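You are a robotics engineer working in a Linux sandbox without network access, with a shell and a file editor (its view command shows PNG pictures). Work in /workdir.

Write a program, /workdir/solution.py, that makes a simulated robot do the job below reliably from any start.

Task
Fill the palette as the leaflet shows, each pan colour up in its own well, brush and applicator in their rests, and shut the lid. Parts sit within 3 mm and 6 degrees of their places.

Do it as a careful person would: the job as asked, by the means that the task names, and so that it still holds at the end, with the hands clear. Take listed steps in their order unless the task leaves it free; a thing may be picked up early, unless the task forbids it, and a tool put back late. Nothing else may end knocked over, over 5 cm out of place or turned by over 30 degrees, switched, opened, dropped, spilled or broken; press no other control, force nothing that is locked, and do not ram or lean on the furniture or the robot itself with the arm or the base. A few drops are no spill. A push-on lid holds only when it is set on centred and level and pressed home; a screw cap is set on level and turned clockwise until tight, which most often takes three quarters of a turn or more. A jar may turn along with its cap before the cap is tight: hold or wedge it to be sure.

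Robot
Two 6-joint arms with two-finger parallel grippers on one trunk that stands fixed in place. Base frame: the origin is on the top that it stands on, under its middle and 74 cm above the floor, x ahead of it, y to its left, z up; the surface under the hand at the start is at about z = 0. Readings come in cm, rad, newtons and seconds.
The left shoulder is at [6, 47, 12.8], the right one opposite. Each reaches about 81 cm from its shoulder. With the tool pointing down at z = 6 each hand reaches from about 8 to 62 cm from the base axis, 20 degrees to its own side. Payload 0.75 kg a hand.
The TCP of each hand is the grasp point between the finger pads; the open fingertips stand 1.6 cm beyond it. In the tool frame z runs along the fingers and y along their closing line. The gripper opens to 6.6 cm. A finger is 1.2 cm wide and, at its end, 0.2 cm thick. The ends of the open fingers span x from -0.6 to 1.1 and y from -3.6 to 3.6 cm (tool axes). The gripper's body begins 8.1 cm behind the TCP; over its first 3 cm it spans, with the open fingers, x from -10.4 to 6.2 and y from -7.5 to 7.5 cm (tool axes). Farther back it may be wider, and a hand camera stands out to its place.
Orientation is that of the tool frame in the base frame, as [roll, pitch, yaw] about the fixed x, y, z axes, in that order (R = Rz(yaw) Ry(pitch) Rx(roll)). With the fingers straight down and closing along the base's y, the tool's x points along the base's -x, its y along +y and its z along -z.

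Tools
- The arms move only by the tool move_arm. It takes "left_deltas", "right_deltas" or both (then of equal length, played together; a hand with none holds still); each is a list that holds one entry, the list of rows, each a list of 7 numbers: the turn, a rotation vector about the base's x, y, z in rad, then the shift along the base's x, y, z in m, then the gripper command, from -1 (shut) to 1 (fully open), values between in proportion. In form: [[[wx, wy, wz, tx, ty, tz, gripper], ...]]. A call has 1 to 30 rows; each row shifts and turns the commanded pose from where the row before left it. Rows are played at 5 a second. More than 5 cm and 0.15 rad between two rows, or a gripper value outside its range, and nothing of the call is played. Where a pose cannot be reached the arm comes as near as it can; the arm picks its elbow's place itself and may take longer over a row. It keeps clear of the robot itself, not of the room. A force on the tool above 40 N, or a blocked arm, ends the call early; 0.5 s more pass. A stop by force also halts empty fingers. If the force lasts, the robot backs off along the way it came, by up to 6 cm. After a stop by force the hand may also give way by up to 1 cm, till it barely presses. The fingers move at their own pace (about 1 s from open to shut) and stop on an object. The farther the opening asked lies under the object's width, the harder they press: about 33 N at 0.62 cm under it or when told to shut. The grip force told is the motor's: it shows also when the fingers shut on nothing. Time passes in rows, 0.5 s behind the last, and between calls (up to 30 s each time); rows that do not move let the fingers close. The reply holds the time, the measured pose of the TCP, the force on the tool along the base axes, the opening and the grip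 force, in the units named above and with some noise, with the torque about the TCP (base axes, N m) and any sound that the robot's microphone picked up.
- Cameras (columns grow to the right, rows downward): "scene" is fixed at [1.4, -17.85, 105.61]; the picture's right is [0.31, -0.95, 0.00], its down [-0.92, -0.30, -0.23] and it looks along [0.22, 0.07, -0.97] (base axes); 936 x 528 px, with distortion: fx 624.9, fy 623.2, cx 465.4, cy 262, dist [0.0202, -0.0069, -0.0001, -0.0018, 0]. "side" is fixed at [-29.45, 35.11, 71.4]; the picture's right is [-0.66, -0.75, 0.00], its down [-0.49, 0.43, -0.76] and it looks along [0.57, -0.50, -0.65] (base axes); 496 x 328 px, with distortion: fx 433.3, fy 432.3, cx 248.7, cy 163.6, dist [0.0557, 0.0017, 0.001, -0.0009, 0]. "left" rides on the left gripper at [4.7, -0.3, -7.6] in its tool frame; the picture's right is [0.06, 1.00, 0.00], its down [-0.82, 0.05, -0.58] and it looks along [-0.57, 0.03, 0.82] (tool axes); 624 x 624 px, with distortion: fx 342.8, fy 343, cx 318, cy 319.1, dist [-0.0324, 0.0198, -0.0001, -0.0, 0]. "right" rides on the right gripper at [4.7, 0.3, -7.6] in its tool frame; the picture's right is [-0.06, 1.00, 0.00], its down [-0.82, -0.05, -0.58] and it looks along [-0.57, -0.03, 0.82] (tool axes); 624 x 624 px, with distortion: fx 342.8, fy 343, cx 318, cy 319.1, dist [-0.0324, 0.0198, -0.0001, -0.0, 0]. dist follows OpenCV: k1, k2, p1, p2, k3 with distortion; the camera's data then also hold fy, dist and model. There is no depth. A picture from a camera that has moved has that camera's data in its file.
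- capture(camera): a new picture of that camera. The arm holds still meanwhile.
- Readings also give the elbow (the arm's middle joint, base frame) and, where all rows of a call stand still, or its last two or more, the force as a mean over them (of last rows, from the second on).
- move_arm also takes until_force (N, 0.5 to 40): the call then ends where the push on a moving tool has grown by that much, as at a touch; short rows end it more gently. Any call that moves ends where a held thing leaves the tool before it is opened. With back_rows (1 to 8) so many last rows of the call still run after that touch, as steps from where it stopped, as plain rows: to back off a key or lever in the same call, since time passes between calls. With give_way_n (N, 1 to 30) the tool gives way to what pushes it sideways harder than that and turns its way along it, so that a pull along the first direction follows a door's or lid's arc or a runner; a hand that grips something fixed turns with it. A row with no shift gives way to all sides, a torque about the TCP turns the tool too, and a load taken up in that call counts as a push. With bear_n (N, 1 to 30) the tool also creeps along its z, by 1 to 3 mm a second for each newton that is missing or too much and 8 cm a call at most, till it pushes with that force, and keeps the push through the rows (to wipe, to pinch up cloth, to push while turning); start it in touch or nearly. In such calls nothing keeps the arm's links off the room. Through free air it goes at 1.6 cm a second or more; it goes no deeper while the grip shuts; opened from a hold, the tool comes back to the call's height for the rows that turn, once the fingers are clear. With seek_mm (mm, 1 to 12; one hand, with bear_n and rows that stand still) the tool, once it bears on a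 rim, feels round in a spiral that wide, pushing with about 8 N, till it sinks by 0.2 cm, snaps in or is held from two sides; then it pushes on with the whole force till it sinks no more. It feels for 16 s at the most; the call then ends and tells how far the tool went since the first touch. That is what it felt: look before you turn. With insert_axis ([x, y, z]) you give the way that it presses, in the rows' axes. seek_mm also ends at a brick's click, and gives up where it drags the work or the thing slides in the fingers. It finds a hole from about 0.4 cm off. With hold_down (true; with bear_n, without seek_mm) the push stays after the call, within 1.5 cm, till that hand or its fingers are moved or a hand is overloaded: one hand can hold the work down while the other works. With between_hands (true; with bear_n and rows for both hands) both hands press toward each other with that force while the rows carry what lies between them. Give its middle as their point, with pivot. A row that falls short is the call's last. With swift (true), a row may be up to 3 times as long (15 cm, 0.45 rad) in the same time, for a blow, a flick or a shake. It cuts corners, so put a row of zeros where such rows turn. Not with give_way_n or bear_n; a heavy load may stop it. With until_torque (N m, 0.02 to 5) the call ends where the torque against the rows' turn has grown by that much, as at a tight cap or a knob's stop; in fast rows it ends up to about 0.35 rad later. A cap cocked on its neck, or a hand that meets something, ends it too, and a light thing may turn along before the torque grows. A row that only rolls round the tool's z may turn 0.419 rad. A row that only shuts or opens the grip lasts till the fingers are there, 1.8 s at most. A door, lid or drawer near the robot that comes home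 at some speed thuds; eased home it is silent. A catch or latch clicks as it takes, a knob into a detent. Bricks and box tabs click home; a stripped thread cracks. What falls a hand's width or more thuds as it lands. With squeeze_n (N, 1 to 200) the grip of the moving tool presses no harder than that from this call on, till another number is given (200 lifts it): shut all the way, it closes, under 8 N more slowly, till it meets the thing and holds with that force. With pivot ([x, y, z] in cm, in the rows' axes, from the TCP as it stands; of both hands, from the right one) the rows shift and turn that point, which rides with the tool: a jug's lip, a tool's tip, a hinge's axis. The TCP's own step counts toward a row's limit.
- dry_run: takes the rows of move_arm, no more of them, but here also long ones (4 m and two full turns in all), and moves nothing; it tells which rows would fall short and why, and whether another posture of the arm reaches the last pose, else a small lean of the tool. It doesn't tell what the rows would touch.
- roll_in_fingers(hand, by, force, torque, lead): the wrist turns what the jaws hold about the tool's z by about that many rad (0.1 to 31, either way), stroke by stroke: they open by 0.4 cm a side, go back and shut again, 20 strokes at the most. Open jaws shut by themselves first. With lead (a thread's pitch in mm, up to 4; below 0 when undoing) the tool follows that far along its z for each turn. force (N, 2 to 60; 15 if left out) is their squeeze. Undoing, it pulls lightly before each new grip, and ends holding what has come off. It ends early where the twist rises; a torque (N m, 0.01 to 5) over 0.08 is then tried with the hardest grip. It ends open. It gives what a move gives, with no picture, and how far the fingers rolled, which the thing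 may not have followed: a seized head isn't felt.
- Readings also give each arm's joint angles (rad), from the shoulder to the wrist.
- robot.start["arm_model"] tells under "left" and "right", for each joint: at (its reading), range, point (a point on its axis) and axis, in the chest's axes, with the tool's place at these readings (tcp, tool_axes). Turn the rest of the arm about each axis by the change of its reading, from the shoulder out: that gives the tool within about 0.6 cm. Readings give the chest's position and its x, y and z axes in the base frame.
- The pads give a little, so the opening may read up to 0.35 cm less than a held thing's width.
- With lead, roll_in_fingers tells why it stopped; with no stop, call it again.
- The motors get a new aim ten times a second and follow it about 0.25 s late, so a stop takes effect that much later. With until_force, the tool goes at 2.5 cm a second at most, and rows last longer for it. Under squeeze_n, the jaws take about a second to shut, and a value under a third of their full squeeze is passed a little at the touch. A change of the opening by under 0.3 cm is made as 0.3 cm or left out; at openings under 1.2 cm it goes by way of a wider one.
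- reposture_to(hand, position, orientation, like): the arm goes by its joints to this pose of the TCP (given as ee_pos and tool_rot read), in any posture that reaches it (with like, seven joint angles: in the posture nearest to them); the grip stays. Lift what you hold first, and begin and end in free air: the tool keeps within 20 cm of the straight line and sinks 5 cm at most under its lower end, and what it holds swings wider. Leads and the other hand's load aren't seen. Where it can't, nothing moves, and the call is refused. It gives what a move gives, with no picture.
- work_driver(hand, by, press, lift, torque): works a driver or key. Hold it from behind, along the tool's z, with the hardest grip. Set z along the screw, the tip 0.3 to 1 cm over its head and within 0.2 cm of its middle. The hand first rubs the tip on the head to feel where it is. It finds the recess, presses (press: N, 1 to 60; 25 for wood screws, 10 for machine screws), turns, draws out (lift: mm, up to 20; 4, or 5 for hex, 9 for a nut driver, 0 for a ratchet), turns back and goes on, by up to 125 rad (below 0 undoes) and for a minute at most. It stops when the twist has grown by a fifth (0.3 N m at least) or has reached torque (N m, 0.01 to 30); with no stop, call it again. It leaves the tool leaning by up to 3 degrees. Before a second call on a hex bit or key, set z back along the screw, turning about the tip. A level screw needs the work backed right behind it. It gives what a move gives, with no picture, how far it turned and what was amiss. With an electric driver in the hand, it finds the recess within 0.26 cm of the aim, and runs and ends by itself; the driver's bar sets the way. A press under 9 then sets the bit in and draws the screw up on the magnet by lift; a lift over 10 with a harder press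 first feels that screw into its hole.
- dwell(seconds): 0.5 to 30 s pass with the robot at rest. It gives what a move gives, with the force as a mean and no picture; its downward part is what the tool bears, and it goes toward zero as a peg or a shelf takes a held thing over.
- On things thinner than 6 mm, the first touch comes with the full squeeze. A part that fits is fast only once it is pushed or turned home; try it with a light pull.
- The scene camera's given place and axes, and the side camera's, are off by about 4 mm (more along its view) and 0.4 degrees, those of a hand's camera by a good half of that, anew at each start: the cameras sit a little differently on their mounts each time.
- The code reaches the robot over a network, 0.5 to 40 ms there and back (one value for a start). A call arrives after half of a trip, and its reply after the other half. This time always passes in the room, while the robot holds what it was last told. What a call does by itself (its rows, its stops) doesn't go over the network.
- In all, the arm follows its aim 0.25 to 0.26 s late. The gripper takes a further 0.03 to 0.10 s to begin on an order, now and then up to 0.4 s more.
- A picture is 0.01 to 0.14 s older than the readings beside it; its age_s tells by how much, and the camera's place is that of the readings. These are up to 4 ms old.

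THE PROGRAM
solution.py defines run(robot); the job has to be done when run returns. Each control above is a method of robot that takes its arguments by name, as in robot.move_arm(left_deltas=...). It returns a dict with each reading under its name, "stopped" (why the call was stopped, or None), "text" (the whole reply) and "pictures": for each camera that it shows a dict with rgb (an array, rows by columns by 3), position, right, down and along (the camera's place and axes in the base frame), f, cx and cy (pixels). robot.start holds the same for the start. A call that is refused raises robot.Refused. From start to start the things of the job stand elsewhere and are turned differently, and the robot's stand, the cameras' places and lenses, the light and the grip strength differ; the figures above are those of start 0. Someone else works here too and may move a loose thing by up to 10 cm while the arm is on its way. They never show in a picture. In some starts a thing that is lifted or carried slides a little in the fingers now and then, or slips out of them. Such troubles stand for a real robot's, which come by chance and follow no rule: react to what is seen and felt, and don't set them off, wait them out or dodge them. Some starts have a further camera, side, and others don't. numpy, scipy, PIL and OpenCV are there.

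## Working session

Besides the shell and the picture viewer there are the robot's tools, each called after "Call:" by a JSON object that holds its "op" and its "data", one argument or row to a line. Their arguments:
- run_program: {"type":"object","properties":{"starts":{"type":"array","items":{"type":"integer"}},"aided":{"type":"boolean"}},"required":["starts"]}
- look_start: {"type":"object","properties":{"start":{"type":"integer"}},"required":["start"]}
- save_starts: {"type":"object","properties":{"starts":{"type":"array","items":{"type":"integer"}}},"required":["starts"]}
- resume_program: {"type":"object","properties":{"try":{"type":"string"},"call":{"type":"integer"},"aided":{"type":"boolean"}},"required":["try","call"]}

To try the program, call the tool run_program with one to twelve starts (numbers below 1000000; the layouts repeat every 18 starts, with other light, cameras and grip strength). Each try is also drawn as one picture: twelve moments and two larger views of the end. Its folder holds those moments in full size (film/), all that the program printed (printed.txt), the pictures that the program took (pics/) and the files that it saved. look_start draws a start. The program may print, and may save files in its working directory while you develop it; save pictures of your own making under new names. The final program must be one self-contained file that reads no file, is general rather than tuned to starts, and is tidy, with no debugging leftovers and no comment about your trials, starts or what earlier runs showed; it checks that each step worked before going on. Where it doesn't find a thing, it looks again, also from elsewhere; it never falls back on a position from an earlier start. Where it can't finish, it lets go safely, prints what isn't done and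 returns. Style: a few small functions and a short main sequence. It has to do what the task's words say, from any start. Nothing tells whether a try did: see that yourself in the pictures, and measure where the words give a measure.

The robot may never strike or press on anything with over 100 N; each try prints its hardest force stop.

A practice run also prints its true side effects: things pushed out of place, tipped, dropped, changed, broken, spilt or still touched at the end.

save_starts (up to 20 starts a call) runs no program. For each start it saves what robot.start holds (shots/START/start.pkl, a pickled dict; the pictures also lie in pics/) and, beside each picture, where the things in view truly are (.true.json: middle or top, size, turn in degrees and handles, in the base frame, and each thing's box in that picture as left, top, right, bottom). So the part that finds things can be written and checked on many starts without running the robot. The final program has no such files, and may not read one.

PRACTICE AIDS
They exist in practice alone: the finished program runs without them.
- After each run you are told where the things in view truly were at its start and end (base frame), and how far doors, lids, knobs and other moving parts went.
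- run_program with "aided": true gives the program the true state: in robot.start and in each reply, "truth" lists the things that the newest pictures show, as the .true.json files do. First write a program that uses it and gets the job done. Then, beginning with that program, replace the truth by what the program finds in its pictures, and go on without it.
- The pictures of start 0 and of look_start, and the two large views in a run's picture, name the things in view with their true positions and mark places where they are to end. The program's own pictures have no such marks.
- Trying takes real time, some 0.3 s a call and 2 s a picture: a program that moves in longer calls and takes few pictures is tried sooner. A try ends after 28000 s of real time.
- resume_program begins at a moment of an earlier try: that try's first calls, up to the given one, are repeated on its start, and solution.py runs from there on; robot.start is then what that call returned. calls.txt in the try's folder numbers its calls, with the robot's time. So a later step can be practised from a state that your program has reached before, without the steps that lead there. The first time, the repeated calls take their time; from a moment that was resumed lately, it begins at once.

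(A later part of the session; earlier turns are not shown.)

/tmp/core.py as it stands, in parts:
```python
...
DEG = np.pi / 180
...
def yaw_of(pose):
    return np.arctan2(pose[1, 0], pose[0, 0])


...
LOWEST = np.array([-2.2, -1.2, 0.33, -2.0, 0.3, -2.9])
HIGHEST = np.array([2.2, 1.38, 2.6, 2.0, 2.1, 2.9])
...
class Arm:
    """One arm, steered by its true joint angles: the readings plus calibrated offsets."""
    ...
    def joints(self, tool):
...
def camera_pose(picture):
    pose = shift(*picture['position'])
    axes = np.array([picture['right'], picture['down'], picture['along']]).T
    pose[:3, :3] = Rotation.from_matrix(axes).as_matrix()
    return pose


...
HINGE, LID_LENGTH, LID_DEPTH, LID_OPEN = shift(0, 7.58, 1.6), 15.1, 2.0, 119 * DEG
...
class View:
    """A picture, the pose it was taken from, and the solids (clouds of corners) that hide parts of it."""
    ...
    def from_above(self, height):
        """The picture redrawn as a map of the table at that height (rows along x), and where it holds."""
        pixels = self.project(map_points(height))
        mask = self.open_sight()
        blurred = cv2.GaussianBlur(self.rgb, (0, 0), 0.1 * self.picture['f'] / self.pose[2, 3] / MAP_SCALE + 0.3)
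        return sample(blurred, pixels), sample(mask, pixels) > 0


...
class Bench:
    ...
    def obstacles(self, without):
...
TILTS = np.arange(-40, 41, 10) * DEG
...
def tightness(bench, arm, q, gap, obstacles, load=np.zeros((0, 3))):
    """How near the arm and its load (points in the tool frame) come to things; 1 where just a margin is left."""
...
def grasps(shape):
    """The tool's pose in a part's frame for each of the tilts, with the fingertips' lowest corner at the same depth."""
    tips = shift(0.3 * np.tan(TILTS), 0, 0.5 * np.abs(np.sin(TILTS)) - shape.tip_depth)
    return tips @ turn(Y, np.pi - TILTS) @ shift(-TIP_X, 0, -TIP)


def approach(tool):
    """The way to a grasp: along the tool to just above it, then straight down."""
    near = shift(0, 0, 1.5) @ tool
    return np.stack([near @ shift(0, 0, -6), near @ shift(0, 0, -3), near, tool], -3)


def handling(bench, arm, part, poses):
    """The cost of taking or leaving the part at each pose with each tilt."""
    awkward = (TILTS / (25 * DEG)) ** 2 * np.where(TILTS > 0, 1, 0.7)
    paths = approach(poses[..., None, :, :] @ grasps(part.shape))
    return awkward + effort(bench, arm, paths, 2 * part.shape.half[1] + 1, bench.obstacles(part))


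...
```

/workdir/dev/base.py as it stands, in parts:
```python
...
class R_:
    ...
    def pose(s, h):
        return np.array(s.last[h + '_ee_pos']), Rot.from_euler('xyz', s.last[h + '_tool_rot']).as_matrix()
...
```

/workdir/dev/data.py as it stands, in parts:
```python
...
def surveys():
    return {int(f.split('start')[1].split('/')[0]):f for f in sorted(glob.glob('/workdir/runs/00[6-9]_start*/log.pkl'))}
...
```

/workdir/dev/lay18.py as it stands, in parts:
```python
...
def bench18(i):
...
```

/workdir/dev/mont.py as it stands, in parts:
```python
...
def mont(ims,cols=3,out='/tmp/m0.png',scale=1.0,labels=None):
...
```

```bash
cd /workdir; cat src/e_find.py src/f_leaf.py src/g_bench.py src/h_plan.py; cat dev/data.py dev/lay18.py
```

```text
# ---------------------------------------------------------------- finding things

def tones(rgb, white):
    """Log brightness, red against green, and yellow against blue."""
    return np.log(rgb / white + 0.08).astype(np.float32) @ CHANNELS


def white_of(view):
    """The colour that the white trays and palette have for this camera."""
    picture, valid = view.from_above(1)
    pixels = picture[valid]
    low, high = np.percentile(pixels.min(1), [90, 97])
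    return pixels[(pixels.min(1) >= low) & (pixels.min(1) <= high)].mean(0)


def likeness(tone, wanted):
    """From 0 to 1, how well a tone fits the wanted one, which may lie in shadow."""
    change = tone - np.float32(wanted)
    spread = 0.055 + 0.22 * np.hypot(*wanted[1:])
    light = change[..., 0] / np.where(change[..., 0] < 0, 0.6, 0.25)
    return np.exp(-0.5 * (light ** 2 + (change[..., 1] ** 2 + change[..., 2] ** 2) / spread ** 2))


def beyond(points, half):
    """Signed distance of points from a centred box."""
    excess = np.abs(points) - half
    return norm(np.maximum(excess, 0), axis=-1) + np.minimum(excess.max(-1), 0)


def best_match(scores, distance, size, band, yaws, allowed):
    """Where on a map of scores a figure, given by its signed distance, stands out most from the band round it."""
    span = np.arange(-int(size * MAP_SCALE), int(size * MAP_SCALE) + 1) / MAP_SCALE
    best = (-1, None)
    for yaw in yaws:
        away = distance(grid(span, span) @ turn(Z, yaw)[:2, :2]).reshape(len(span), -1)
        inside, around = away < 0, (away > band[0]) & (away < band[1])
        response = cv2.filter2D(scores, -1, inside / inside.sum() - around / around.sum(), borderType=cv2.BORDER_CONSTANT)
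        _, top, _, (column, row) = cv2.minMaxLoc(response, allowed.astype(np.uint8))
        if top > best[0] and row >= 0:
            best = top, shift(*(MAP_CORNER + np.array([row, column]) / MAP_SCALE), 0) @ turn(Z, yaw)
    return best


def spot_palette(view):
    """The palette's rough pose, from the pattern of its dark wells."""
    def from_walls(points):
        squares = np.abs(points[:, None] - SQUARE_WELLS).max(-1).min(1) - 1.7
        rounds = norm(points[:, None] - ROUND_WELLS, axis=-1).min(1) - 2.13
        nearest = np.minimum(squares, rounds)
        return np.where(nearest < -0.25, 9, nearest - 0.25)
    picture, valid = view.from_above(FLOOR + 0.3)
    light = np.log(picture.mean(-1) + 15)
    dark = np.clip(cv2.morphologyEx(light, cv2.MORPH_BLACKHAT, np.ones((7, 7))), 0, 0.4) * valid
    return best_match(dark, from_walls, 16, (0.1, 0.4), np.arange(0, 360, 2.5) * DEG, valid)


def spot_trays(view, white, allowed):
    """The poses of the two white trays."""
    picture, valid = view.from_above(TRAY_HALF[2])
    tone = tones(picture, white)
    pale = np.clip((tone[..., 1] + 0.16) / 0.1, 0, 1) * np.clip((tone[..., 0] + 0.6) / 0.3, 0, 1) * (tone[..., 1] < 0.16)
    pale, trays = np.where(valid & allowed, pale, 0.5).astype(np.float32), []
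    for _ in range(2):
        score, pose = best_match(pale, lambda p: np.where(beyond(p, TRAY_HALF[:2]) < -2.5, 9, beyond(p, TRAY_HALF[:2])),
                                 19, (0, 1.5), np.arange(0, 180, 2) * DEG, allowed)
        allowed = allowed & (beyond(apply(inv(pose), map_points(0))[..., :2], TRAY_HALF[:2]) > 8)
        trays.append((score, pose))
    return trays


TONES = dict(cream=(0.08, 0.02, 0.15), gold=(-0.35, 0.2, 0.86), brown=(-0.75, 0.31, 0.35), green=(-0.64, -0.5, 0.27),
             blue=(-0.56, -0.36, -0.76), black=(-1.1, -0.01, -0.04), purple=(-0.44, 0.37, -0.48),
             red=(-0.76, 1.05, 0.45), teal=(-0.53, -0.88, -0.48), grey=(-0.3, -0.03, -0.06),
             pink=(-0.13, 0.42, 0.01), orange=(-0.38, 0.54, 0.79), brush=(-0.6, 0.33, -0.48), applicator=(-0.5, 0.24, 0.9))
SHAPES = dict.fromkeys(TONES, SQUARE) | dict(pink=ROUND, orange=ROUND, brush=STICK, applicator=STICK)


def spot_part(name, tone, valid, allowed):
    """How well, and where, a map of tones shows a patch of the part's colour and outline."""
    scores = (likeness(tone, TONES[name]) * valid).astype(np.float32)
    if SHAPES[name] is STICK:
        return best_match(scores, lambda p: beyond(p, (3.5, 0.35)), 5.5, (0.4, 1.2), np.arange(0, 180, 6) * DEG, allowed)
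    radius = SHAPES[name].half[0]
    return best_match(scores, lambda p: norm(p, axis=1) - radius + 0.1, 4, (1.0, 1.7), [0], allowed)


def pink_frames(view, white):
    """Pixels of the corners of each pink four-sided outline in view, from the top left clockwise."""
    tone, lens = tones(cv2.GaussianBlur(view.rgb, (0, 0), 0.8), white), view.picture
    pink = ((tone[..., 1] > 0.16) & (tone[..., 2] < 0.3) & (tone[..., 0] > -1.1)).astype(np.uint8)
    for contour in cv2.findContours(pink, cv2.RETR_LIST, cv2.CHAIN_APPROX_SIMPLE)[0]:
        hull = cv2.convexHull(contour)
        corners = cv2.approxPolyDP(hull, 0.02 * cv2.arcLength(hull, True), True)[:, 0].astype(np.float32)
        if len(corners) == 4 and cv2.contourArea(hull) > 4000:
            rays = np.c_[(corners - (lens['cx'], lens['cy'])) / lens['f'], np.ones(4)] @ view.pose[:3, :3].T
            rise = rays[:, 2] / norm(rays, axis=1)
            yield np.roll(corners, -np.argmax(rise + np.roll(rise, -1)), 0)


# ---------------------------------------------------------------- what is known of the table

CLUTTER_HEIGHT = 7


class Part:
    def __init__(self, name):
        self.name, self.shape = name, SHAPES[name]
        self.pose = None
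        self.home = None
        self.seated = False


class Bench:
    """The poses of the palette, the trays, the leaflet and the parts, and a map of the room beside other clutter."""

    def __init__(self):
        self.parts = [Part(name) for name in TONES]
        self.palette = self.leaflet = self.room = None
        self.lid_angle = LID_OPEN
        self.trays, self.cradles = [], []

    def lid(self, angle=None):
        pose = self.palette @ HINGE @ turn(X, -(self.lid_angle if angle is None else angle))
        return pose @ shift(0, -7.7, LID_DEPTH / 2), np.array([15.3, 7.8, LID_DEPTH / 2])

    def floor_at(self, pose):
        inside = any(beyond((inv(tray) @ pose)[:2, 3], TRAY_HALF[:2]) < 0 for tray in self.trays)
        return TRAY_FLOOR * inside

    def move_palette(self, pose):
        for part in self.parts:
            if part.seated:
                part.pose = pose @ inv(self.palette) @ part.pose
        self.palette = pose

    def tall_things(self, floor):
        """Boxes (pose, half size) round the table, the robot's pole and feet, and the leaflet."""
        things = [(shift(30, 0, floor - 5), (90, 120, 5)), (shift(1, 0, 0), (5, 5, 8)), (shift(-4, 0, 0), (8, 3, 60)),
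                  (shift(6, 47, 0), (9, 9, 7)), (shift(6, -47, 0), (9, 9, 7))]
        return things + ([(self.leaflet @ shift(0, -3.5, -3), (21.5, 15.5, 3))] if self.leaflet is not None else [])

    def obstacles(self, without):
        things = self.tall_things(-0.3) + [self.lid(), (self.palette, (15.2, 7.4, 1.3))]
        for tray in self.trays:
            for side in (-1, 1):
                things += [(tray @ shift(side * (TRAY_HALF[0] - 0.2), 0, 0), TRAY_HALF * (0, 1, 1) + (0.2, 0, 0)),
                           (tray @ shift(0, side * (TRAY_HALF[1] - 0.2), 0), TRAY_HALF * (1, 0, 1) + (0, 0.2, 0))]
        things += [(pose @ shift(side * 4.3, 0, -0.4), (1.8, 0.8, 0.7)) for pose in self.cradles for side in (-1, 1)]
        return things + [(part.pose, part.shape.half) for part in self.parts if part is not without and part.pose is not None]

    def room_at(self, points):
        cells = np.clip(((points[..., :2] - MAP_CORNER) * MAP_SCALE).astype(int), 0, np.array(self.room.shape) - 1)
        return self.room[cells[..., 0], cells[..., 1]]


# ---------------------------------------------------------------- planning

TILTS = np.arange(-40, 41, 10) * DEG
RELAY_COST = 3.0


def skin(*spans):
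    """Points about 2 cm apart on the surface of a box."""
    points = grid(*(np.linspace(low, high, int((high - low) / 2.2) + 2) for low, high in spans))
    return points[np.isclose(points[..., None], spans).any((1, 2))]


BODY = np.vstack([skin((-3, 3), (-7.5, 7.5), (-10, -8.1)), skin((-3, 3), (-3, 3), (-22, -12)),
                  skin((-11, -5), (-2.1, 2.1), (-13.5, -9.6)), skin((4.2, 6.2), (-1, 1), (-9.4, -7.3))])
LIMB = grid([0], [0], np.arange(9, 31, 3))


def tightness(bench, arm, q, gap, obstacles, load=np.zeros((0, 3))):
    """How near the arm and its load (points in the tool frame) come to things; 1 where just a margin is left."""
    fingers = np.vstack([finger(gap, side, back, 0.13 * (back > 3))[0]
                         for side in (-1, 1) for back in (0, 0.7, 1.5, 3, 4.5, 6.5)])
    hand = np.vstack([fingers, BODY, load])
    upper, fore, tool = arm.links(q)
    points = np.concatenate([apply(tool, hand), apply(fore, LIMB), apply(upper, LIMB[2:])], -2)
    limbs = np.arange(points.shape[-2]) >= len(hand)
    margin = np.full(len(limbs), 1.2)
    margin[:len(fingers)] = 0.15 + 0.13 * (TIP - fingers[:, 2])

    def strain(distance):
        return (margin / np.maximum(distance - 4 * limbs, 0.01)).max(-1) ** 2
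    total = strain(np.maximum(bench.room_at(points), points[..., 2] - CLUTTER_HEIGHT))
    for pose, half in obstacles:
        extent = np.abs(pose[:3, :3]) @ half
        near = points[..., 2] < pose[2, 3] + extent[2] + 3 + 5 * limbs
        distance = np.full(near.shape, 99.)
        distance[near] = beyond(apply(inv(pose), points[near]), half)
        total += strain(distance)
    return total


def effort(bench, arm, paths, gap, obstacles):
    """The cost of each path of tool poses (..., waypoint, 4, 4): infinite if out of reach or too tight."""
    q = arm.joints(paths)
    slack = np.minimum(q - LOWEST, HIGHEST - q).min((-1, -2))
    cost = np.full(slack.shape, np.inf)
    tight = tightness(bench, arm, q[slack > 0], gap, obstacles).max(-1)
    cost[slack > 0] = np.where(tight < 1.6, 3 * tight, np.inf)
    return cost + np.exp(-10 * np.maximum(slack, 0))


def grasps(shape):
    """The tool's pose in a part's frame for each of the tilts, with the fingertips' lowest corner at the same depth."""
    tips = shift(0.3 * np.tan(TILTS), 0, 0.5 * np.abs(np.sin(TILTS)) - shape.tip_depth)
    return tips @ turn(Y, np.pi - TILTS) @ shift(-TIP_X, 0, -TIP)


def approach(tool):
    """The way to a grasp: along the tool to just above it, then straight down."""
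    near = shift(0, 0, 1.5) @ tool
    return np.stack([near @ shift(0, 0, -6), near @ shift(0, 0, -3), near, tool], -3)


def handling(bench, arm, part, poses):
    """The cost of taking or leaving the part at each pose with each tilt."""
    awkward = (TILTS / (25 * DEG)) ** 2 * np.where(TILTS > 0, 1, 0.7)
    paths = approach(poses[..., None, :, :] @ grasps(part.shape))
    return awkward + effort(bench, arm, paths, 2 * part.shape.half[1] + 1, bench.obstacles(part))


def free_spots(bench, arms, part):
    """Poses (spot, heading) on the bare table where the part could be left for a moment."""
    spots = grid(np.arange(8, 52, 2.), np.arange(-50, 31, 2.), [part.shape.half[2]])
    poses = shift(*spots.T)[:, None] @ turn(Z, np.arange(12) * 30 * DEG)
    rim = apply(poses, grid(np.linspace(-1, 1, 5), [-1, 1], [0]) * part.shape.half)
    room = bench.room_at(rim)
    for pose, half in bench.obstacles(part)[1:] + [(tray, TRAY_HALF) for tray in bench.trays]:
        room = np.minimum(room, beyond(apply(inv(pose), rim), half))
    return poses, room.min(-1) > 1.8


def plan_move(bench, arms, part):
    """The next move for a part: (arm, pose to take it at, grasp, pose to leave it at, whether that is its home).

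    Where no arm can bring it home in one go, it is left on the table where an arm can take it on from.
    """
    starts, homes = part.pose @ part.shape.turns, bench.palette @ part.home @ part.shape.turns
    take = np.array([handling(bench, arm, part, starts) for arm in arms])
    give = np.array([handling(bench, arm, part, homes) for arm in arms])
    direct = take.min(1) + give.min(1)
    who, tilt = np.unravel_index(direct.argmin(), direct.shape)
    cost, goal, home = direct.min(), homes[give[who, :, tilt].argmin()], True
    if cost > RELAY_COST + take.min() + give.min() + 1:
        poses, free = free_spots(bench, arms, part)
        reach = sum(norm(poses[:, 0, :2, 3] - arms[k].base[:2, 3], axis=1) ** 4 for k in
                    (take.min((1, 2)).argmin(), give.min((1, 2)).argmin()))
        spots = np.argsort(np.where(free.any(1), reach, np.inf))[:60:2]
        poses, free = poses[spots], free[spots]
        stop = np.where(free[..., None], [handling(bench, arm, part, poses) for arm in arms], np.inf)
        onward = (stop + give.min(1)[:, None, None]).min((0, 3))
        period = 12 // min(12, len(part.shape.turns))
        onward = np.tile(onward.reshape(len(poses), -1, period).min(1), 12 // period)
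        relay = RELAY_COST + take.min(1)[:, None, None] + stop + onward[..., None]
        if relay.min() < cost:
            who, spot, heading, tilt = np.unravel_index(relay.argmin(), relay.shape)
            cost, goal, home = relay.min(), poses[spot, heading], False
    if not np.isfinite(cost):
        raise Setback(f'no way was found to take the {part.name} to its place')
    return arms[who], starts[take[who, :, tilt].argmin()], grasps(part.shape)[tilt], goal, home, cost


import pickle, glob, sys, os, subprocess
import numpy as np
np.set_printoptions(precision=2, suppress=True, linewidth=220)
SQ='cream gold brown green blue black purple red teal grey'.split()
def build():
    src=''.join(open(f).read() for f in sorted(glob.glob('/workdir/src/[a-y]_*.py')))
    open('/tmp/core.py','w').write(src); sys.path.insert(0,'/tmp')
build()
from core import *
def surveys():
    return {int(f.split('start')[1].split('/')[0]):f for f in sorted(glob.glob('/workdir/runs/00[6-9]_start*/log.pkl'))}
def layout(log):
    "named truth from any capture that lists all ten squares"
    out={}
    for r in log:
        tr=r['truth']; sq=[t for t in tr if t['name']=='square colour pan']; rd=[t for t in tr if t['name']=='round blusher pan']
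        if len(sq)==10: out.update(zip(SQ,sq))
        if len(rd)==2: out.update(zip(('pink','orange'),rd))
        for t in tr:
            k={'lip brush':'brush','sponge applicator':'applicator','cream colour palette':'palette'}.get(t['name'],t['name'] if 'colour pan' not in t['name'] and 'blusher' not in t['name'] else None)
            if k: out[k]=t
    return out
def tpose(t): return shift(*t['centre'])@turn(Z,t['yaw']*DEG)
def hand_view(pic,gap,mount=None):
    cam=camera_pose(pic); tool=cam@inv(mount)
    return View(pic,cam,[apply(tool,finger(gap,s,8.3,.13).reshape(-1,3)) for s in (-1,1)])
def draw(f,im=None,col=(0,255,0),k=1):
    im=f.view.picture['rgb'].copy() if im is None else im
    if f.count:
        r=f.misfit(f.pose); uv=f.view.project(apply(f.pose,f.points))
        for p,e in zip(uv,r): cv2.circle(im,tuple(np.round((p*k+(k-1)/2)*8).astype(int)),6,col if abs(e)<1 else (255,0,0),-1,cv2.LINE_AA,3)
    return im
from data import *
import json
def truth18(i):
    log=[dict(truth=json.load(open(f))['things']) for f in glob.glob(f'../shots/{i}/pics/*.true.json')]
    S=surveys()
    if i+18 in S: log+=pickle.load(open(S[i+18],'rb'))[0]
    lay=layout(log)
    extra={5:[(31.4,-41,1.1,-177),(31.6,8,1.1,-87),(45.2,-32.1,.7,-99),(30.9,20.4,1.1,-87),(40.6,8.5,1.1,-87),(42.3,-41.5,1.1,-117),(36.3,-38.5,1.1,-27),(39.9,20.9,1.1,-87),(31.3,14.2,1.1,-87),(41.3,-51.5,1.1,-91)]}
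    if i in extra: lay.update({k:dict(centre=e[:3],yaw=e[3]) for k,e in zip(SQ,extra[i])})
    return lay
ORDER='cream gold brown green blue black purple red teal grey'.split()
HOMES={k:shift(*w,FLOOR+.7) for k,w in zip(ORDER+['pink','orange'],SQUARE_WELLS+ROUND_WELLS)}|{k:shift(*w,FLOOR+1.05) for k,w in zip(('brush','applicator'),RESTS)}
class Rb: start=pickle.load(open('../shots/0/start.pkl','rb'))
def bench18(i):
    lay=truth18(i); b=Bench(); b.palette=tpose(lay['palette'])@shift(0,0,-1.2)
    for p in b.parts: p.pose=tpose(lay[p.name]); p.home=HOMES[p.name]
    b.cradles=[p.pose for p in b.parts[-2:]]
    b.trays=[c@shift(0,9.45,-1.4)@turn(Z,np.pi/2) for c in b.cradles]
    y=lay['brush']['centre'][1]+44.5
    b.leaflet=shift(56.8,-14.5+y,16.3)@turn(Z,-np.pi/2)@turn(X,62*DEG)
    P=map_points(0)[...,:2]-[0,y]
    b.room=np.maximum(0,np.minimum.reduce([norm(P-[55,18],axis=-1)-8,norm(P-[56,-48],axis=-1)-9.5,beyond(P-[32,42],(12,11)),beyond(P-[30,-72],(16,12)),beyond(P-[60,-14.5],(11,21))]))
    return b
if __name__=='__main__':
  import time
  arms=[Arm(Rb,s) for s in ('left','right')]
  for i in map(int,sys.argv[1:]):
    b=bench18(i); o=f'{i}:'; t=time.time()
    for p in b.parts:
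        o+=' '+p.name[:3]
        for leg in range(3):
            try: arm,st,g,goal,home,c=plan_move(b,arms,p)
            except Setback: o+=' FAIL'; break
            o+=f"{arm.side[0].upper()}{np.degrees(np.arcsin(g[0,2])):.0f}"+(f"[{c:.0f}]" if c>4 else '')+('' if home else f">({goal[0,3]:.0f},{goal[1,3]:.0f})")
            p.pose=goal
            if home: break
    print(o,f'{time.time()-t:.0f}s',flush=True)
```

View /workdir/start0/pics/000_scene.png

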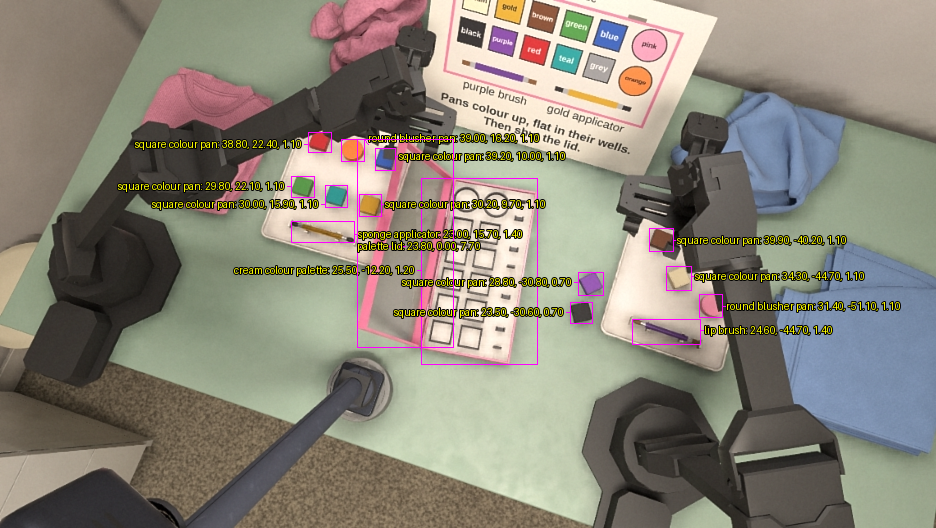

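```bash
cd /workdir; cat /tmp/survey.py; cat dev/mont.py dev/m2.py; ls runs; ls shots/3/pics; ls runs/007_start21 runs/007_start21/pics; python -c "
import json;d=json.load(open('shots/3/pics/'+[f for f in __import__('os').listdir('shots/3/pics') if 'scene.true' in f][0]))
for t in d['things']: print({k:v for k,v in t.items() if k!='box'})"
```

```text
import pickle, time
DOWN = turn(Y, np.pi)
def run(robot):
    log = []; moves = []
    arms = {s: Arm(robot, s) for s in ('left', 'right')}
    t0 = time.time()
    def snap(cam, tag):
        r = robot.capture(camera=cam)
        log.append(dict(cam=cam, tag=tag, pic=dict(r['pictures'][cam]), truth=r.get('truth'), read={s: a.read for s, a in arms.items()}, gap={s: a.gap for s, a in arms.items()}))
        return r
    def go(a, T):
        q = a.joints(T)
        if (q < LOWEST).any() or (q > HIGHEST).any():
            print('skip', q.round(2)); return False
        q0 = a.q
        a.follow([q]); moves.append((a.side, q0, q, a.command, a.q, a.way.copy()))
        return True
    L, R = arms['left'], arms['right']
    for a in arms.values(): a.regain()
    go(L, shift(28, 50, 28) @ DOWN); go(R, shift(24, -64, 28) @ turn(Z, -.7) @ DOWN)
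    r = snap('scene', 'parked')
    if 'side' in robot.start['pictures']: snap('side', 'parked')
    pal = [t for t in r['truth'] if t['name'].endswith('palette')][0]
    c = np.array(pal['centre'])
    go(R, shift(33, -15, 33) @ turn(Y, -55 * DEG) @ DOWN); snap('right', 'leaflet')
    for yaw, tilt, dx in ((20, 0, 0), (80, 15, 5), (-30, 0, -5)):
        if go(R, shift(c[0] + dx, c[1], 0) @ turn(Z, yaw * DEG) @ turn(Y, -tilt * DEG) @ shift(-3, 0, 22) @ DOWN): snap('right', 'palette')
    P = np.array([t['centre'] for t in r['truth'] if 'pan' in t['name'] and 'tray' not in t['name']])
    cr = P[P[:, 1] < -20].mean(0); cl = P[P[:, 1] > 0].mean(0)
    go(R, shift(cr[0] - 5, cr[1], 22) @ DOWN); snap('right', 'tray')
    go(R, shift(cr[0], cr[1] - 3, 22) @ turn(Z, 70 * DEG) @ DOWN); snap('right', 'tray')
    go(R, shift(24, -64, 28) @ turn(Z, -.7) @ DOWN)
    for dx, dy, yaw in ((-6, 0, 0), (-2, 7, -50), (3, 5, -100)):
        if go(L, shift(cl[0] + dx, cl[1] + dy, 22) @ turn(Z, yaw * DEG) @ DOWN): snap('left', 'tray')
    print('sim', L.reply['time_s'], 'real', round(time.time() - t0))
    pickle.dump((log, moves, {s: a.mount for s, a in arms.items()}), open('log.pkl', 'wb'))
import sys,pickle,numpy as np,cv2
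def mont(ims,cols=3,out='/tmp/m0.png',scale=1.0,labels=None):
    h=max(i.shape[0] for i in ims); w=max(i.shape[1] for i in ims)
    rows=(len(ims)+cols-1)//cols
    M=np.zeros((rows*h,cols*w,3),np.uint8)
    for k,i in enumerate(ims):
        i=np.ascontiguousarray(i)
        if labels: cv2.putText(i,str(labels[k]),(5,20),0,0.6,(255,0,0),2)
        M[k//cols*h:k//cols*h+i.shape[0],k%cols*w:k%cols*w+i.shape[1]]=i
    if scale!=1: M=cv2.resize(M,None,fx=scale,fy=scale,interpolation=cv2.INTER_AREA if scale<1 else cv2.INTER_CUBIC)
    cv2.imwrite(out,M[:,:,::-1])
if __name__=='__main__':
    L=pickle.load(open(sys.argv[1],'rb'))
    idx=[int(a) for a in sys.argv[2].split(',')]
    mont([L[i]['pic']['rgb'].copy() for i in idx],cols=int(sys.argv[3]) if len(sys.argv)>3 else 3,labels=idx,scale=float(sys.argv[4]) if len(sys.argv)>4 else 1)
import sys,pickle
from mont import *
L=pickle.load(open(sys.argv[1],'rb'))[0]
idx=[int(a) for a in sys.argv[2].split(',')] if sys.argv[2]!='all' else range(len(L))
sc=float(sys.argv[4]) if len(sys.argv)>4 else 1
ims=[L[i]['pic']['rgb'].copy() for i in idx]
ims=[cv2.resize(i,(624,int(624*i.shape[0]/i.shape[1])),interpolation=cv2.INTER_AREA) if i.shape[1]>624 and len(ims)>1 else i for i in ims]
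mont(ims,cols=int(sys.argv[3]),labels=[f"{i} {L[i]['tag']}" for i in idx],scale=sc)
002_start15
003_start1
004_start1
005_start1
006_start18
006_start19
006_start20
007_start21
007_start22
007_start23
007_start24
007_start25
007_start26
007_start27
007_start28
007_start29
007_start30
007_start31
007_start32
008_start33
008_start34
008_start35
000_left.json
000_left.png
000_left.true.json
000_right.json
000_right.png
000_right.true.json
000_scene.json
000_scene.png
000_scene.true.json
000_side.json
000_side.png
000_side.true.json
runs/007_start21:
calls.txt
film
film.png
log.pkl
pics
printed.txt
solution.py

runs/007_start21/pics:
000_left.json
000_left.png
000_right.json
000_right.png
000_scene.json
000_scene.png
000_side.json
000_side.png
008_scene.json
008_scene.png
009_side.json
009_side.png
011_right.json
011_right.png
014_right.json
014_right.png
016_right.json
016_right.png
019_right.json
019_right.png
021_right.json
021_right.png
024_right.json
024_right.png
028_left.json
028_left.png
030_left.json
030_left.png
032_left.json
032_left.png
{'name': 'cream colour palette', 'centre': [26.2, -10.1, 1.2], 'size': [30.4, 14.8, 2.3], 'yaw': 14.0, 'tilt': 0, 'foot_top_z': [0.0, 2.3]}
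{'name': 'square colour pan', 'centre': [37.2, -44.5, 1.1], 'size': [3.0, 3.0, 1.4], 'yaw': -70.0, 'tilt': 0, 'foot_top_z': [0.4, 1.8]}
{'name': 'square colour pan', 'centre': [30.4, 8.6, 1.1], 'size': [3.0, 3.0, 1.4], 'yaw': -92.0, 'tilt': 0, 'foot_top_z': [0.4, 1.8]}
{'name': 'square colour pan', 'centre': [20.1, -29.2, 0.7], 'size': [3.0, 3.0, 1.4], 'yaw': 126.0, 'tilt': 0, 'foot_top_z': [0.0, 1.4]}
{'name': 'square colour pan', 'centre': [30.8, 21.0, 1.1], 'size': [3.0, 3.0, 1.4], 'yaw': -92.0, 'tilt': 0, 'foot_top_z': [0.4, 1.8]}
{'name': 'square colour pan', 'centre': [39.4, 8.2, 1.1], 'size': [3.0, 3.0, 1.4], 'yaw': -92.0, 'tilt': 0, 'foot_top_z': [0.4, 1.8]}
{'name': 'square colour pan', 'centre': [30.3, -39.5, 1.1], 'size': [3.0, 3.0, 1.4], 'yaw': 105.0, 'tilt': 0, 'foot_top_z': [0.4, 1.8]}
{'name': 'square colour pan', 'centre': [38.3, -35.9, 1.1], 'size': [3.0, 3.0, 1.4], 'yaw': -91.0, 'tilt': 0, 'foot_top_z': [0.4, 1.8]}
{'name': 'square colour pan', 'centre': [39.8, 20.6, 1.1], 'size': [3.0, 3.0, 1.4], 'yaw': -92.0, 'tilt': 0, 'foot_top_z': [0.4, 1.8]}
{'name': 'square colour pan', 'centre': [30.6, 14.8, 1.1], 'size': [3.0, 3.0, 1.4], 'yaw': -92.0, 'tilt': 0, 'foot_top_z': [0.4, 1.8]}
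{'name': 'square colour pan', 'centre': [40.0, -50.7, 1.1], 'size': [3.0, 3.0, 1.4], 'yaw': -90.0, 'tilt': 0, 'foot_top_z': [0.4, 1.8]}
{'name': 'round blusher pan', 'centre': [31.0, -50.7, 1.1], 'size': [3.8, 3.8, 1.4], 'yaw': -90.0, 'tilt': 0, 'foot_top_z': [0.4, 1.8]}
{'name': 'round blusher pan', 'centre': [39.6, 14.4, 1.1], 'size': [3.8, 3.8, 1.4], 'yaw': -92.0, 'tilt': 0, 'foot_top_z': [0.4, 1.8]}
{'name': 'lip brush', 'centre': [24.1, -44.5, 1.4], 'size': [11.2, 0.9, 0.9], 'yaw': -90.0, 'tilt': 9, 'foot_top_z': [0.9, 2.0]}
{'name': 'sponge applicator', 'centre': [23.7, 15.0, 1.4], 'size': [11.2, 0.9, 0.9], 'yaw': -92.0, 'tilt': 9, 'foot_top_z': [0.9, 2.0]}
{'name': 'palette lid', 'centre': [23.4, 1.8, 7.7], 'handles': [[22.5, 5.4, 14.7]], 'moves': 'turns', 'axis': [-0.97, -0.23, 0.0], 'pivot': [24.5, -2.8, 1.6], 'now': 118.7, 'shut_open': [0.0, 120.0]}
```

```bash
cd /workdir/dev; cat > /tmp/v.py <<'E'
from lay18 import *
from mont import mont
S=surveys(); ims=[]
for i in (3,6,11,8):
    log=pickle.load(open(S[i+18],'rb'))[0]
    v=View(log[0]['pic'],camera_pose(log[0]['pic']))
    m,_=v.from_above(1); ims.append(np.ascontiguousarray(m[::-1,::-1].astype(np.uint8)))
mont(ims,cols=2,labels=[3,6,11,8],scale=1.2)
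for i,ns in ((3,'gold blue'),(6,'blue'),(5,'brown'),(11,'brown'),(16,'purple')):
    b=bench18(i)
    for p in b.parts:
        if p.name in ns.split(): print(i,p.name,p.pose[:3,3],np.degrees(yaw_of(p.pose)).round(),'in palette',(inv(b.palette)@p.pose)[:3,3],np.degrees(yaw_of(inv(b.palette)@p.pose)).round(),'pal',b.palette[:2,3],np.degrees(yaw_of(b.palette)).round())
E
PYTHONPATH=. python /tmp/v.py
```

```text
Traceback (most recent call last):
  File "/tmp/v.py", line 1, in <module>
    from lay18 import *
  File "/workdir/dev/lay18.py", line 1, in <module>
    from data import *
  File "/workdir/dev/data.py", line 9, in <module>
    from core import *
  File "/tmp/core.py", line 5, in <module>
    import cv2
ModuleNotFoundError: No module named 'cv2'
```

View /tmp/m0.png

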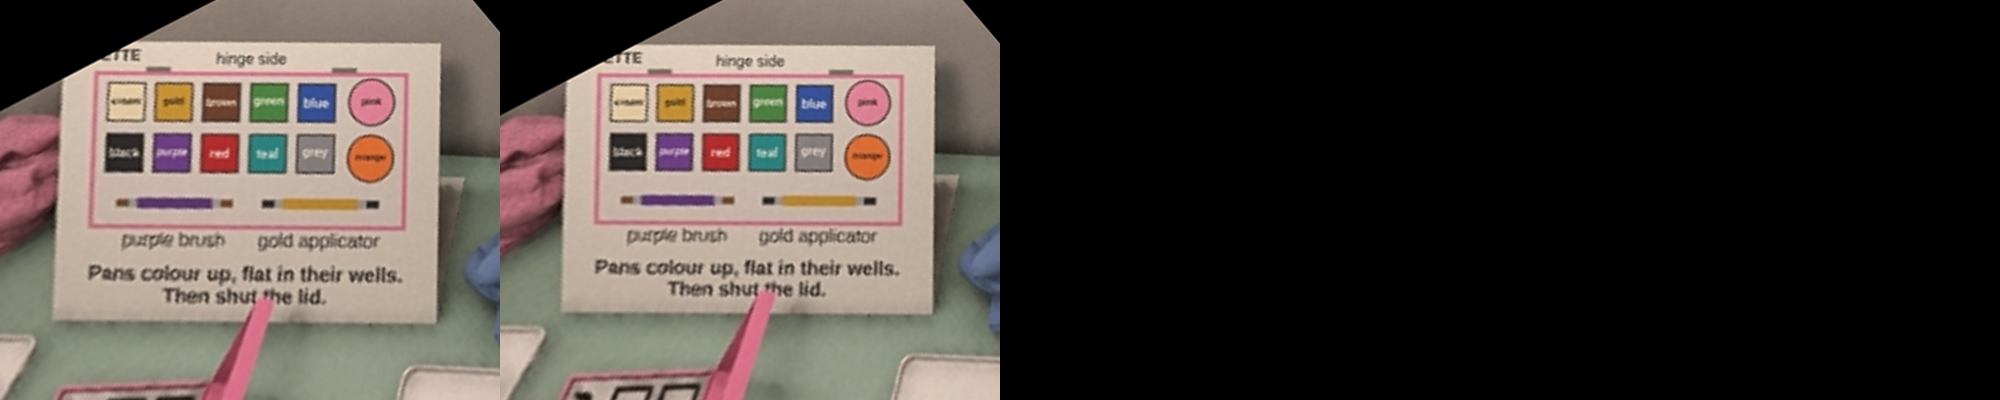

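```bash
cd /workdir/dev; echo $PYTHONPATH; cat > /usr/local/bin/pd 2>/dev/null <<'E' || echo nope
#!/bin/bash
cd /workdir/dev; PYTHONPATH=/workdir/dev:$PYTHONPATH python "$@"
E
cat > /workdir/dev/pd <<'E'
#!/bin/bash
cd /workdir/dev; OMP_NUM_THREADS=1 OPENBLAS_NUM_THREADS=1 PYTHONPATH=/workdir/dev:$PYTHONPATH python "$@"
E
chmod +x /workdir/dev/pd; rm -f /usr/local/bin/pd 2>/dev/null; /workdir/dev/pd /tmp/v.py
```

```text
nope
3 gold [30.4  8.6  1.1] -92.0 in palette [ 8.6  17.13  1.1 ] -106.0 pal [ 26.2 -10.1] 14.0
3 blue [39.4  8.2  1.1] -92.0 in palette [17.24 14.56  1.1 ] -106.0 pal [ 26.2 -10.1] 14.0
6 blue [40.   8.3  1.1] -90.0 in palette [13.92 19.7   1.1 ] -88.0 pal [ 25.4 -10.9] -2.0
5 brown [ 45.2 -32.1   0.7] -99.0 in palette [-20.24   9.6    0.7 ] 93.0 pal [ 27.4 -18.5] 168.0
11 brown [ 41.9 -23.9   0.7] 163.0 in palette [-19.36  13.16   0.7 ] -5.0 pal [25.7 -7. ] 168.0
16 purple [ 24.  -28.9   0.7] 73.0 in palette [ 7.2 16.5  0.7] -120.0 pal [ 27.3 -11.2] -167.0bash: /usr/local/bin/pd: No such file or directory
```

View /tmp/m0.png

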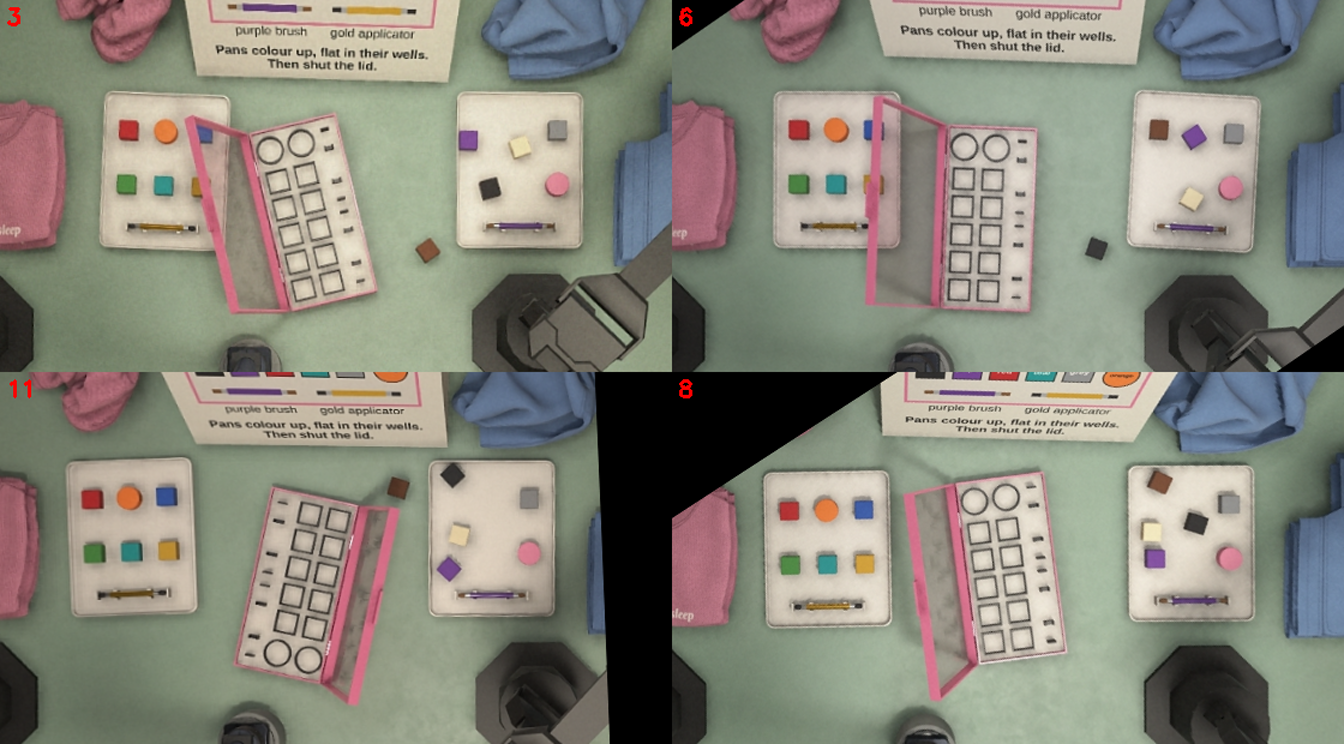

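```bash
cd /workdir/dev; cat > /tmp/v.py <<'E'
from lay18 import *
import core
arms=[Arm(Rb,s) for s in ('left','right')]
core.TILTS=np.arange(-60,61,10)*DEG
for i,ns in ((3,'gold blue'),(6,'blue'),(5,'brown'),(11,'brown'),(16,'purple')):
    b=bench18(i)
    for p in b.parts:
        if p.name not in ns.split(): continue
        obs=b.obstacles(p); names=['floor','foot','pole','lb','rb','leaf','lid','pal']+['tray']*8+['cradle']*4+['part']*13
        print(i,p.name)
        res=[]
        for arm in arms:
            for k,T in enumerate(p.pose@p.shape.turns):
                for t,g in zip(core.TILTS,grasps(p.shape)):
                    q=arm.joints(approach(T@g)); sl=np.minimum(q-LOWEST,HIGHEST-q).min(0)
                    if sl.min()<-.35: continue
                    ti=[tightness(b,arm,q,4,[o]).max() for o in obs]
                    res.append((max(ti)+(3 if sl.min()<0 else 0),f"  {arm.side[0]} yaw{np.degrees(yaw_of(T)):.0f} tilt{np.degrees(t):.0f} j{sl.argmin()} {sl.min():.2f} q{q[-1]} {names[np.argmax(ti)]} {max(ti):.1f}"))
        for r in sorted(res)[:4]: print(r[1])
E
./pd /tmp/v.py; python -c "
import pickle;s=pickle.load(open('/workdir/shots/0/start.pkl','rb'))
for j in s['arm_model']['left']['joints'] if 'joints' in s['arm_model']['left'] else []: print(j['range'])"
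```

```text
3 gold
  l yaw88 tilt-40 j4 0.24 q[-0.78  0.49  1.9  -1.17  0.54 -1.34] tray 1.1
  l yaw-92 tilt50 j4 0.33 q[-0.73  0.52  1.96 -1.56  0.63  2.21] part 1.1
  l yaw-92 tilt40 j4 0.24 q[-0.79  0.49  1.88 -1.14  0.54  1.76] lid 1.2
  l yaw88 tilt-50 j4 0.33 q[-0.72  0.53  1.98 -1.59  0.63 -0.89] floor 18.5
3 blue
  l yaw88 tilt-30 j4 0.44 q[-0.69  0.67  1.5  -0.63  0.74 -1.8 ] lid 3.8
  l yaw178 tilt30 j2 -0.33 q[-0.73  1.23  0.44 -0.34  1.88  2.41] lid 9.6
  l yaw178 tilt40 j2 -0.33 q[-0.7   1.48  0.   -0.5   2.18  2.3 ] leaf 17.6
  l yaw-92 tilt40 j4 0.40 q[-0.64  0.67  1.58 -0.96  0.7   1.66] lid 26.2
6 blue
  l yaw90 tilt-30 j4 0.43 q[-0.68  0.67  1.49 -0.62  0.73 -1.83] lid 1.4
  l yaw-90 tilt30 j4 0.44 q[-0.7   0.68  1.47 -0.61  0.74  1.28] lid 1.4
  l yaw90 tilt-20 j4 0.55 q[-0.74  0.71  1.37 -0.34  0.85 -2.11] lid 2.7
  l yaw180 tilt30 j2 -0.33 q[-0.72  1.24  0.41 -0.35  1.88  2.38] lid 10.1
5 brown
  r yaw171 tilt0 j5 0.28 q[ 0.37  0.57  1.58  0.    1.   -2.62] lid 8.1
  l yaw171 tilt50 j2 -0.33 q[-0.98  1.55  0.   -0.73  2.14  2.09] floor 6.4
  r yaw-9 tilt10 j4 0.50 q[ 0.41  0.5   1.69 -0.13  0.8   0.65] lid 9.8
  l yaw171 tilt60 j2 -0.33 q[-0.96  1.58  0.   -0.89  2.21  2.02] tray 10.9
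11 brown
  r yaw73 tilt50 j4 0.42 q[ 0.25  0.5   2.02  1.49  0.72 -2.28] tray 1.3
  r yaw-107 tilt-40 j4 0.32 q[0.3  0.47 1.97 1.17 0.62 1.2 ] lid 5.7
  l yaw73 tilt50 j2 -0.33 q[-1.22  1.54  0.    0.63  2.25 -2.26] pal 34.0
  r yaw73 tilt40 j4 0.32 q[ 0.31  0.46  1.95  1.15  0.62 -1.9 ] lid 42.2
16 purple
  r yaw73 tilt50 j2 -0.08 q[ 0.21  0.1   2.68  1.74  0.75 -2.66] tray 1.6
  r yaw-107 tilt-40 j2 -0.03 q[ 0.33 -0.    2.63  1.47  0.55  0.87] lid 4.8
  l yaw73 tilt50 j2 -0.33 q[-1.43  1.54  0.    0.48  2.36 -2.49] pal 36.9
  l yaw73 tilt40 j2 -0.33 q[-1.41  1.52  0.    0.37  2.24 -2.55] floor 580.8
```

```bash
cd /workdir/dev; cat > /tmp/v.py <<'E'
from lay18 import *
import core
arms=[Arm(Rb,s) for s in ('left','right')]
def best(b,p,poses):
    c=np.array([handling(b,a,p,poses@p.shape.turns) for a in arms]); k=np.unravel_index(c.argmin(),c.shape)
    return f"{'LR'[k[0]]}{np.degrees(TILTS[k[2]]):.0f}:{c.min():.1f}",c.min()
for i in range(18):
    b=bench18(i)
    for p in b.parts:
        b.lid_angle=LID_OPEN
        if best(b,p,p.pose)[1]<4 and best(b,p,b.palette@p.home)[1]<4: continue
        o=f'{i} {p.name}'
        for a in (119,105,95,85):
            b.lid_angle=a*DEG
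            o+=f' | {a} {best(b,p,p.pose)[0]} {best(b,p,b.palette@p.home)[0]}'
        print(o,flush=True)
E
time ./pd /tmp/v.py
```

```text
3 gold | 119 L-40:inf R-10:1.4 | 105 L-20:2.4 R-20:1.8 | 95 L-20:1.4 R-30:2.5 | 85 L-10:0.9 R-40:3.8
3 blue | 119 L-40:inf R-10:1.3 | 105 L-40:inf R-20:1.8 | 95 L-20:3.0 R-30:2.4 | 85 L-20:2.1 R-40:3.4
5 brown | 119 L-40:inf R-10:1.3 | 105 L-40:inf R-20:1.8 | 95 L-40:inf R-30:2.3 | 85 L-40:inf R-40:3.5
5 purple | 119 R40:6.4 R0:1.1 | 105 R-20:1.9 R0:1.2 | 95 R-10:1.4 R-10:1.3 | 85 R-10:1.1 R-10:1.7
6 blue | 119 L-40:inf R-10:1.3 | 105 L-10:1.5 R-20:1.8 | 95 L0:1.2 R-30:2.4 | 85 L0:1.0 R-40:3.6
11 brown | 119 L-40:inf R-10:1.3 | 105 R-30:3.7 R-20:1.8 | 95 R-20:2.7 L-30:2.4 | 85 R-10:2.0 L-40:3.6
11 black | 119 R-20:4.5 R0:1.2 | 105 R-20:3.7 R0:1.4 | 95 R-20:3.7 R-10:1.6 | 85 R-20:3.6 R-10:1.9
16 purple | 119 L-40:inf R0:1.1 | 105 R-30:3.7 R-10:1.2 | 95 R-20:2.2 R-10:1.3 | 85 R-10:1.1 R-10:1.6
real	0m22.997s
user	0m22.230s
sys	0m0.715s
```

```bash
cd /workdir/dev; cat > /tmp/v.py <<'E'
from lay18 import *
from mont import mont
s=pickle.load(open('../shots/5/start.pkl','rb')); P=s['pictures']
print(P.keys())
v=View(P['scene'],camera_pose(P['scene'])); m,_=v.from_above(1)
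mont([np.ascontiguousarray(m[::-1,::-1].astype(np.uint8)),P['right']['rgb'][::2,::2].copy()]+([P['side']['rgb'].copy()] if 'side' in P else []),cols=2,scale=1.3)
b=bench18(5); print(b.leaflet[:3,3],b.trays[0][:3,3])
E
./pd /tmp/v.py
```

```text
dict_keys(['scene', 'right', 'left', 'side'])
[ 56.8 -15.1  16.3] [ 34.85 -45.26   0.  ]
```

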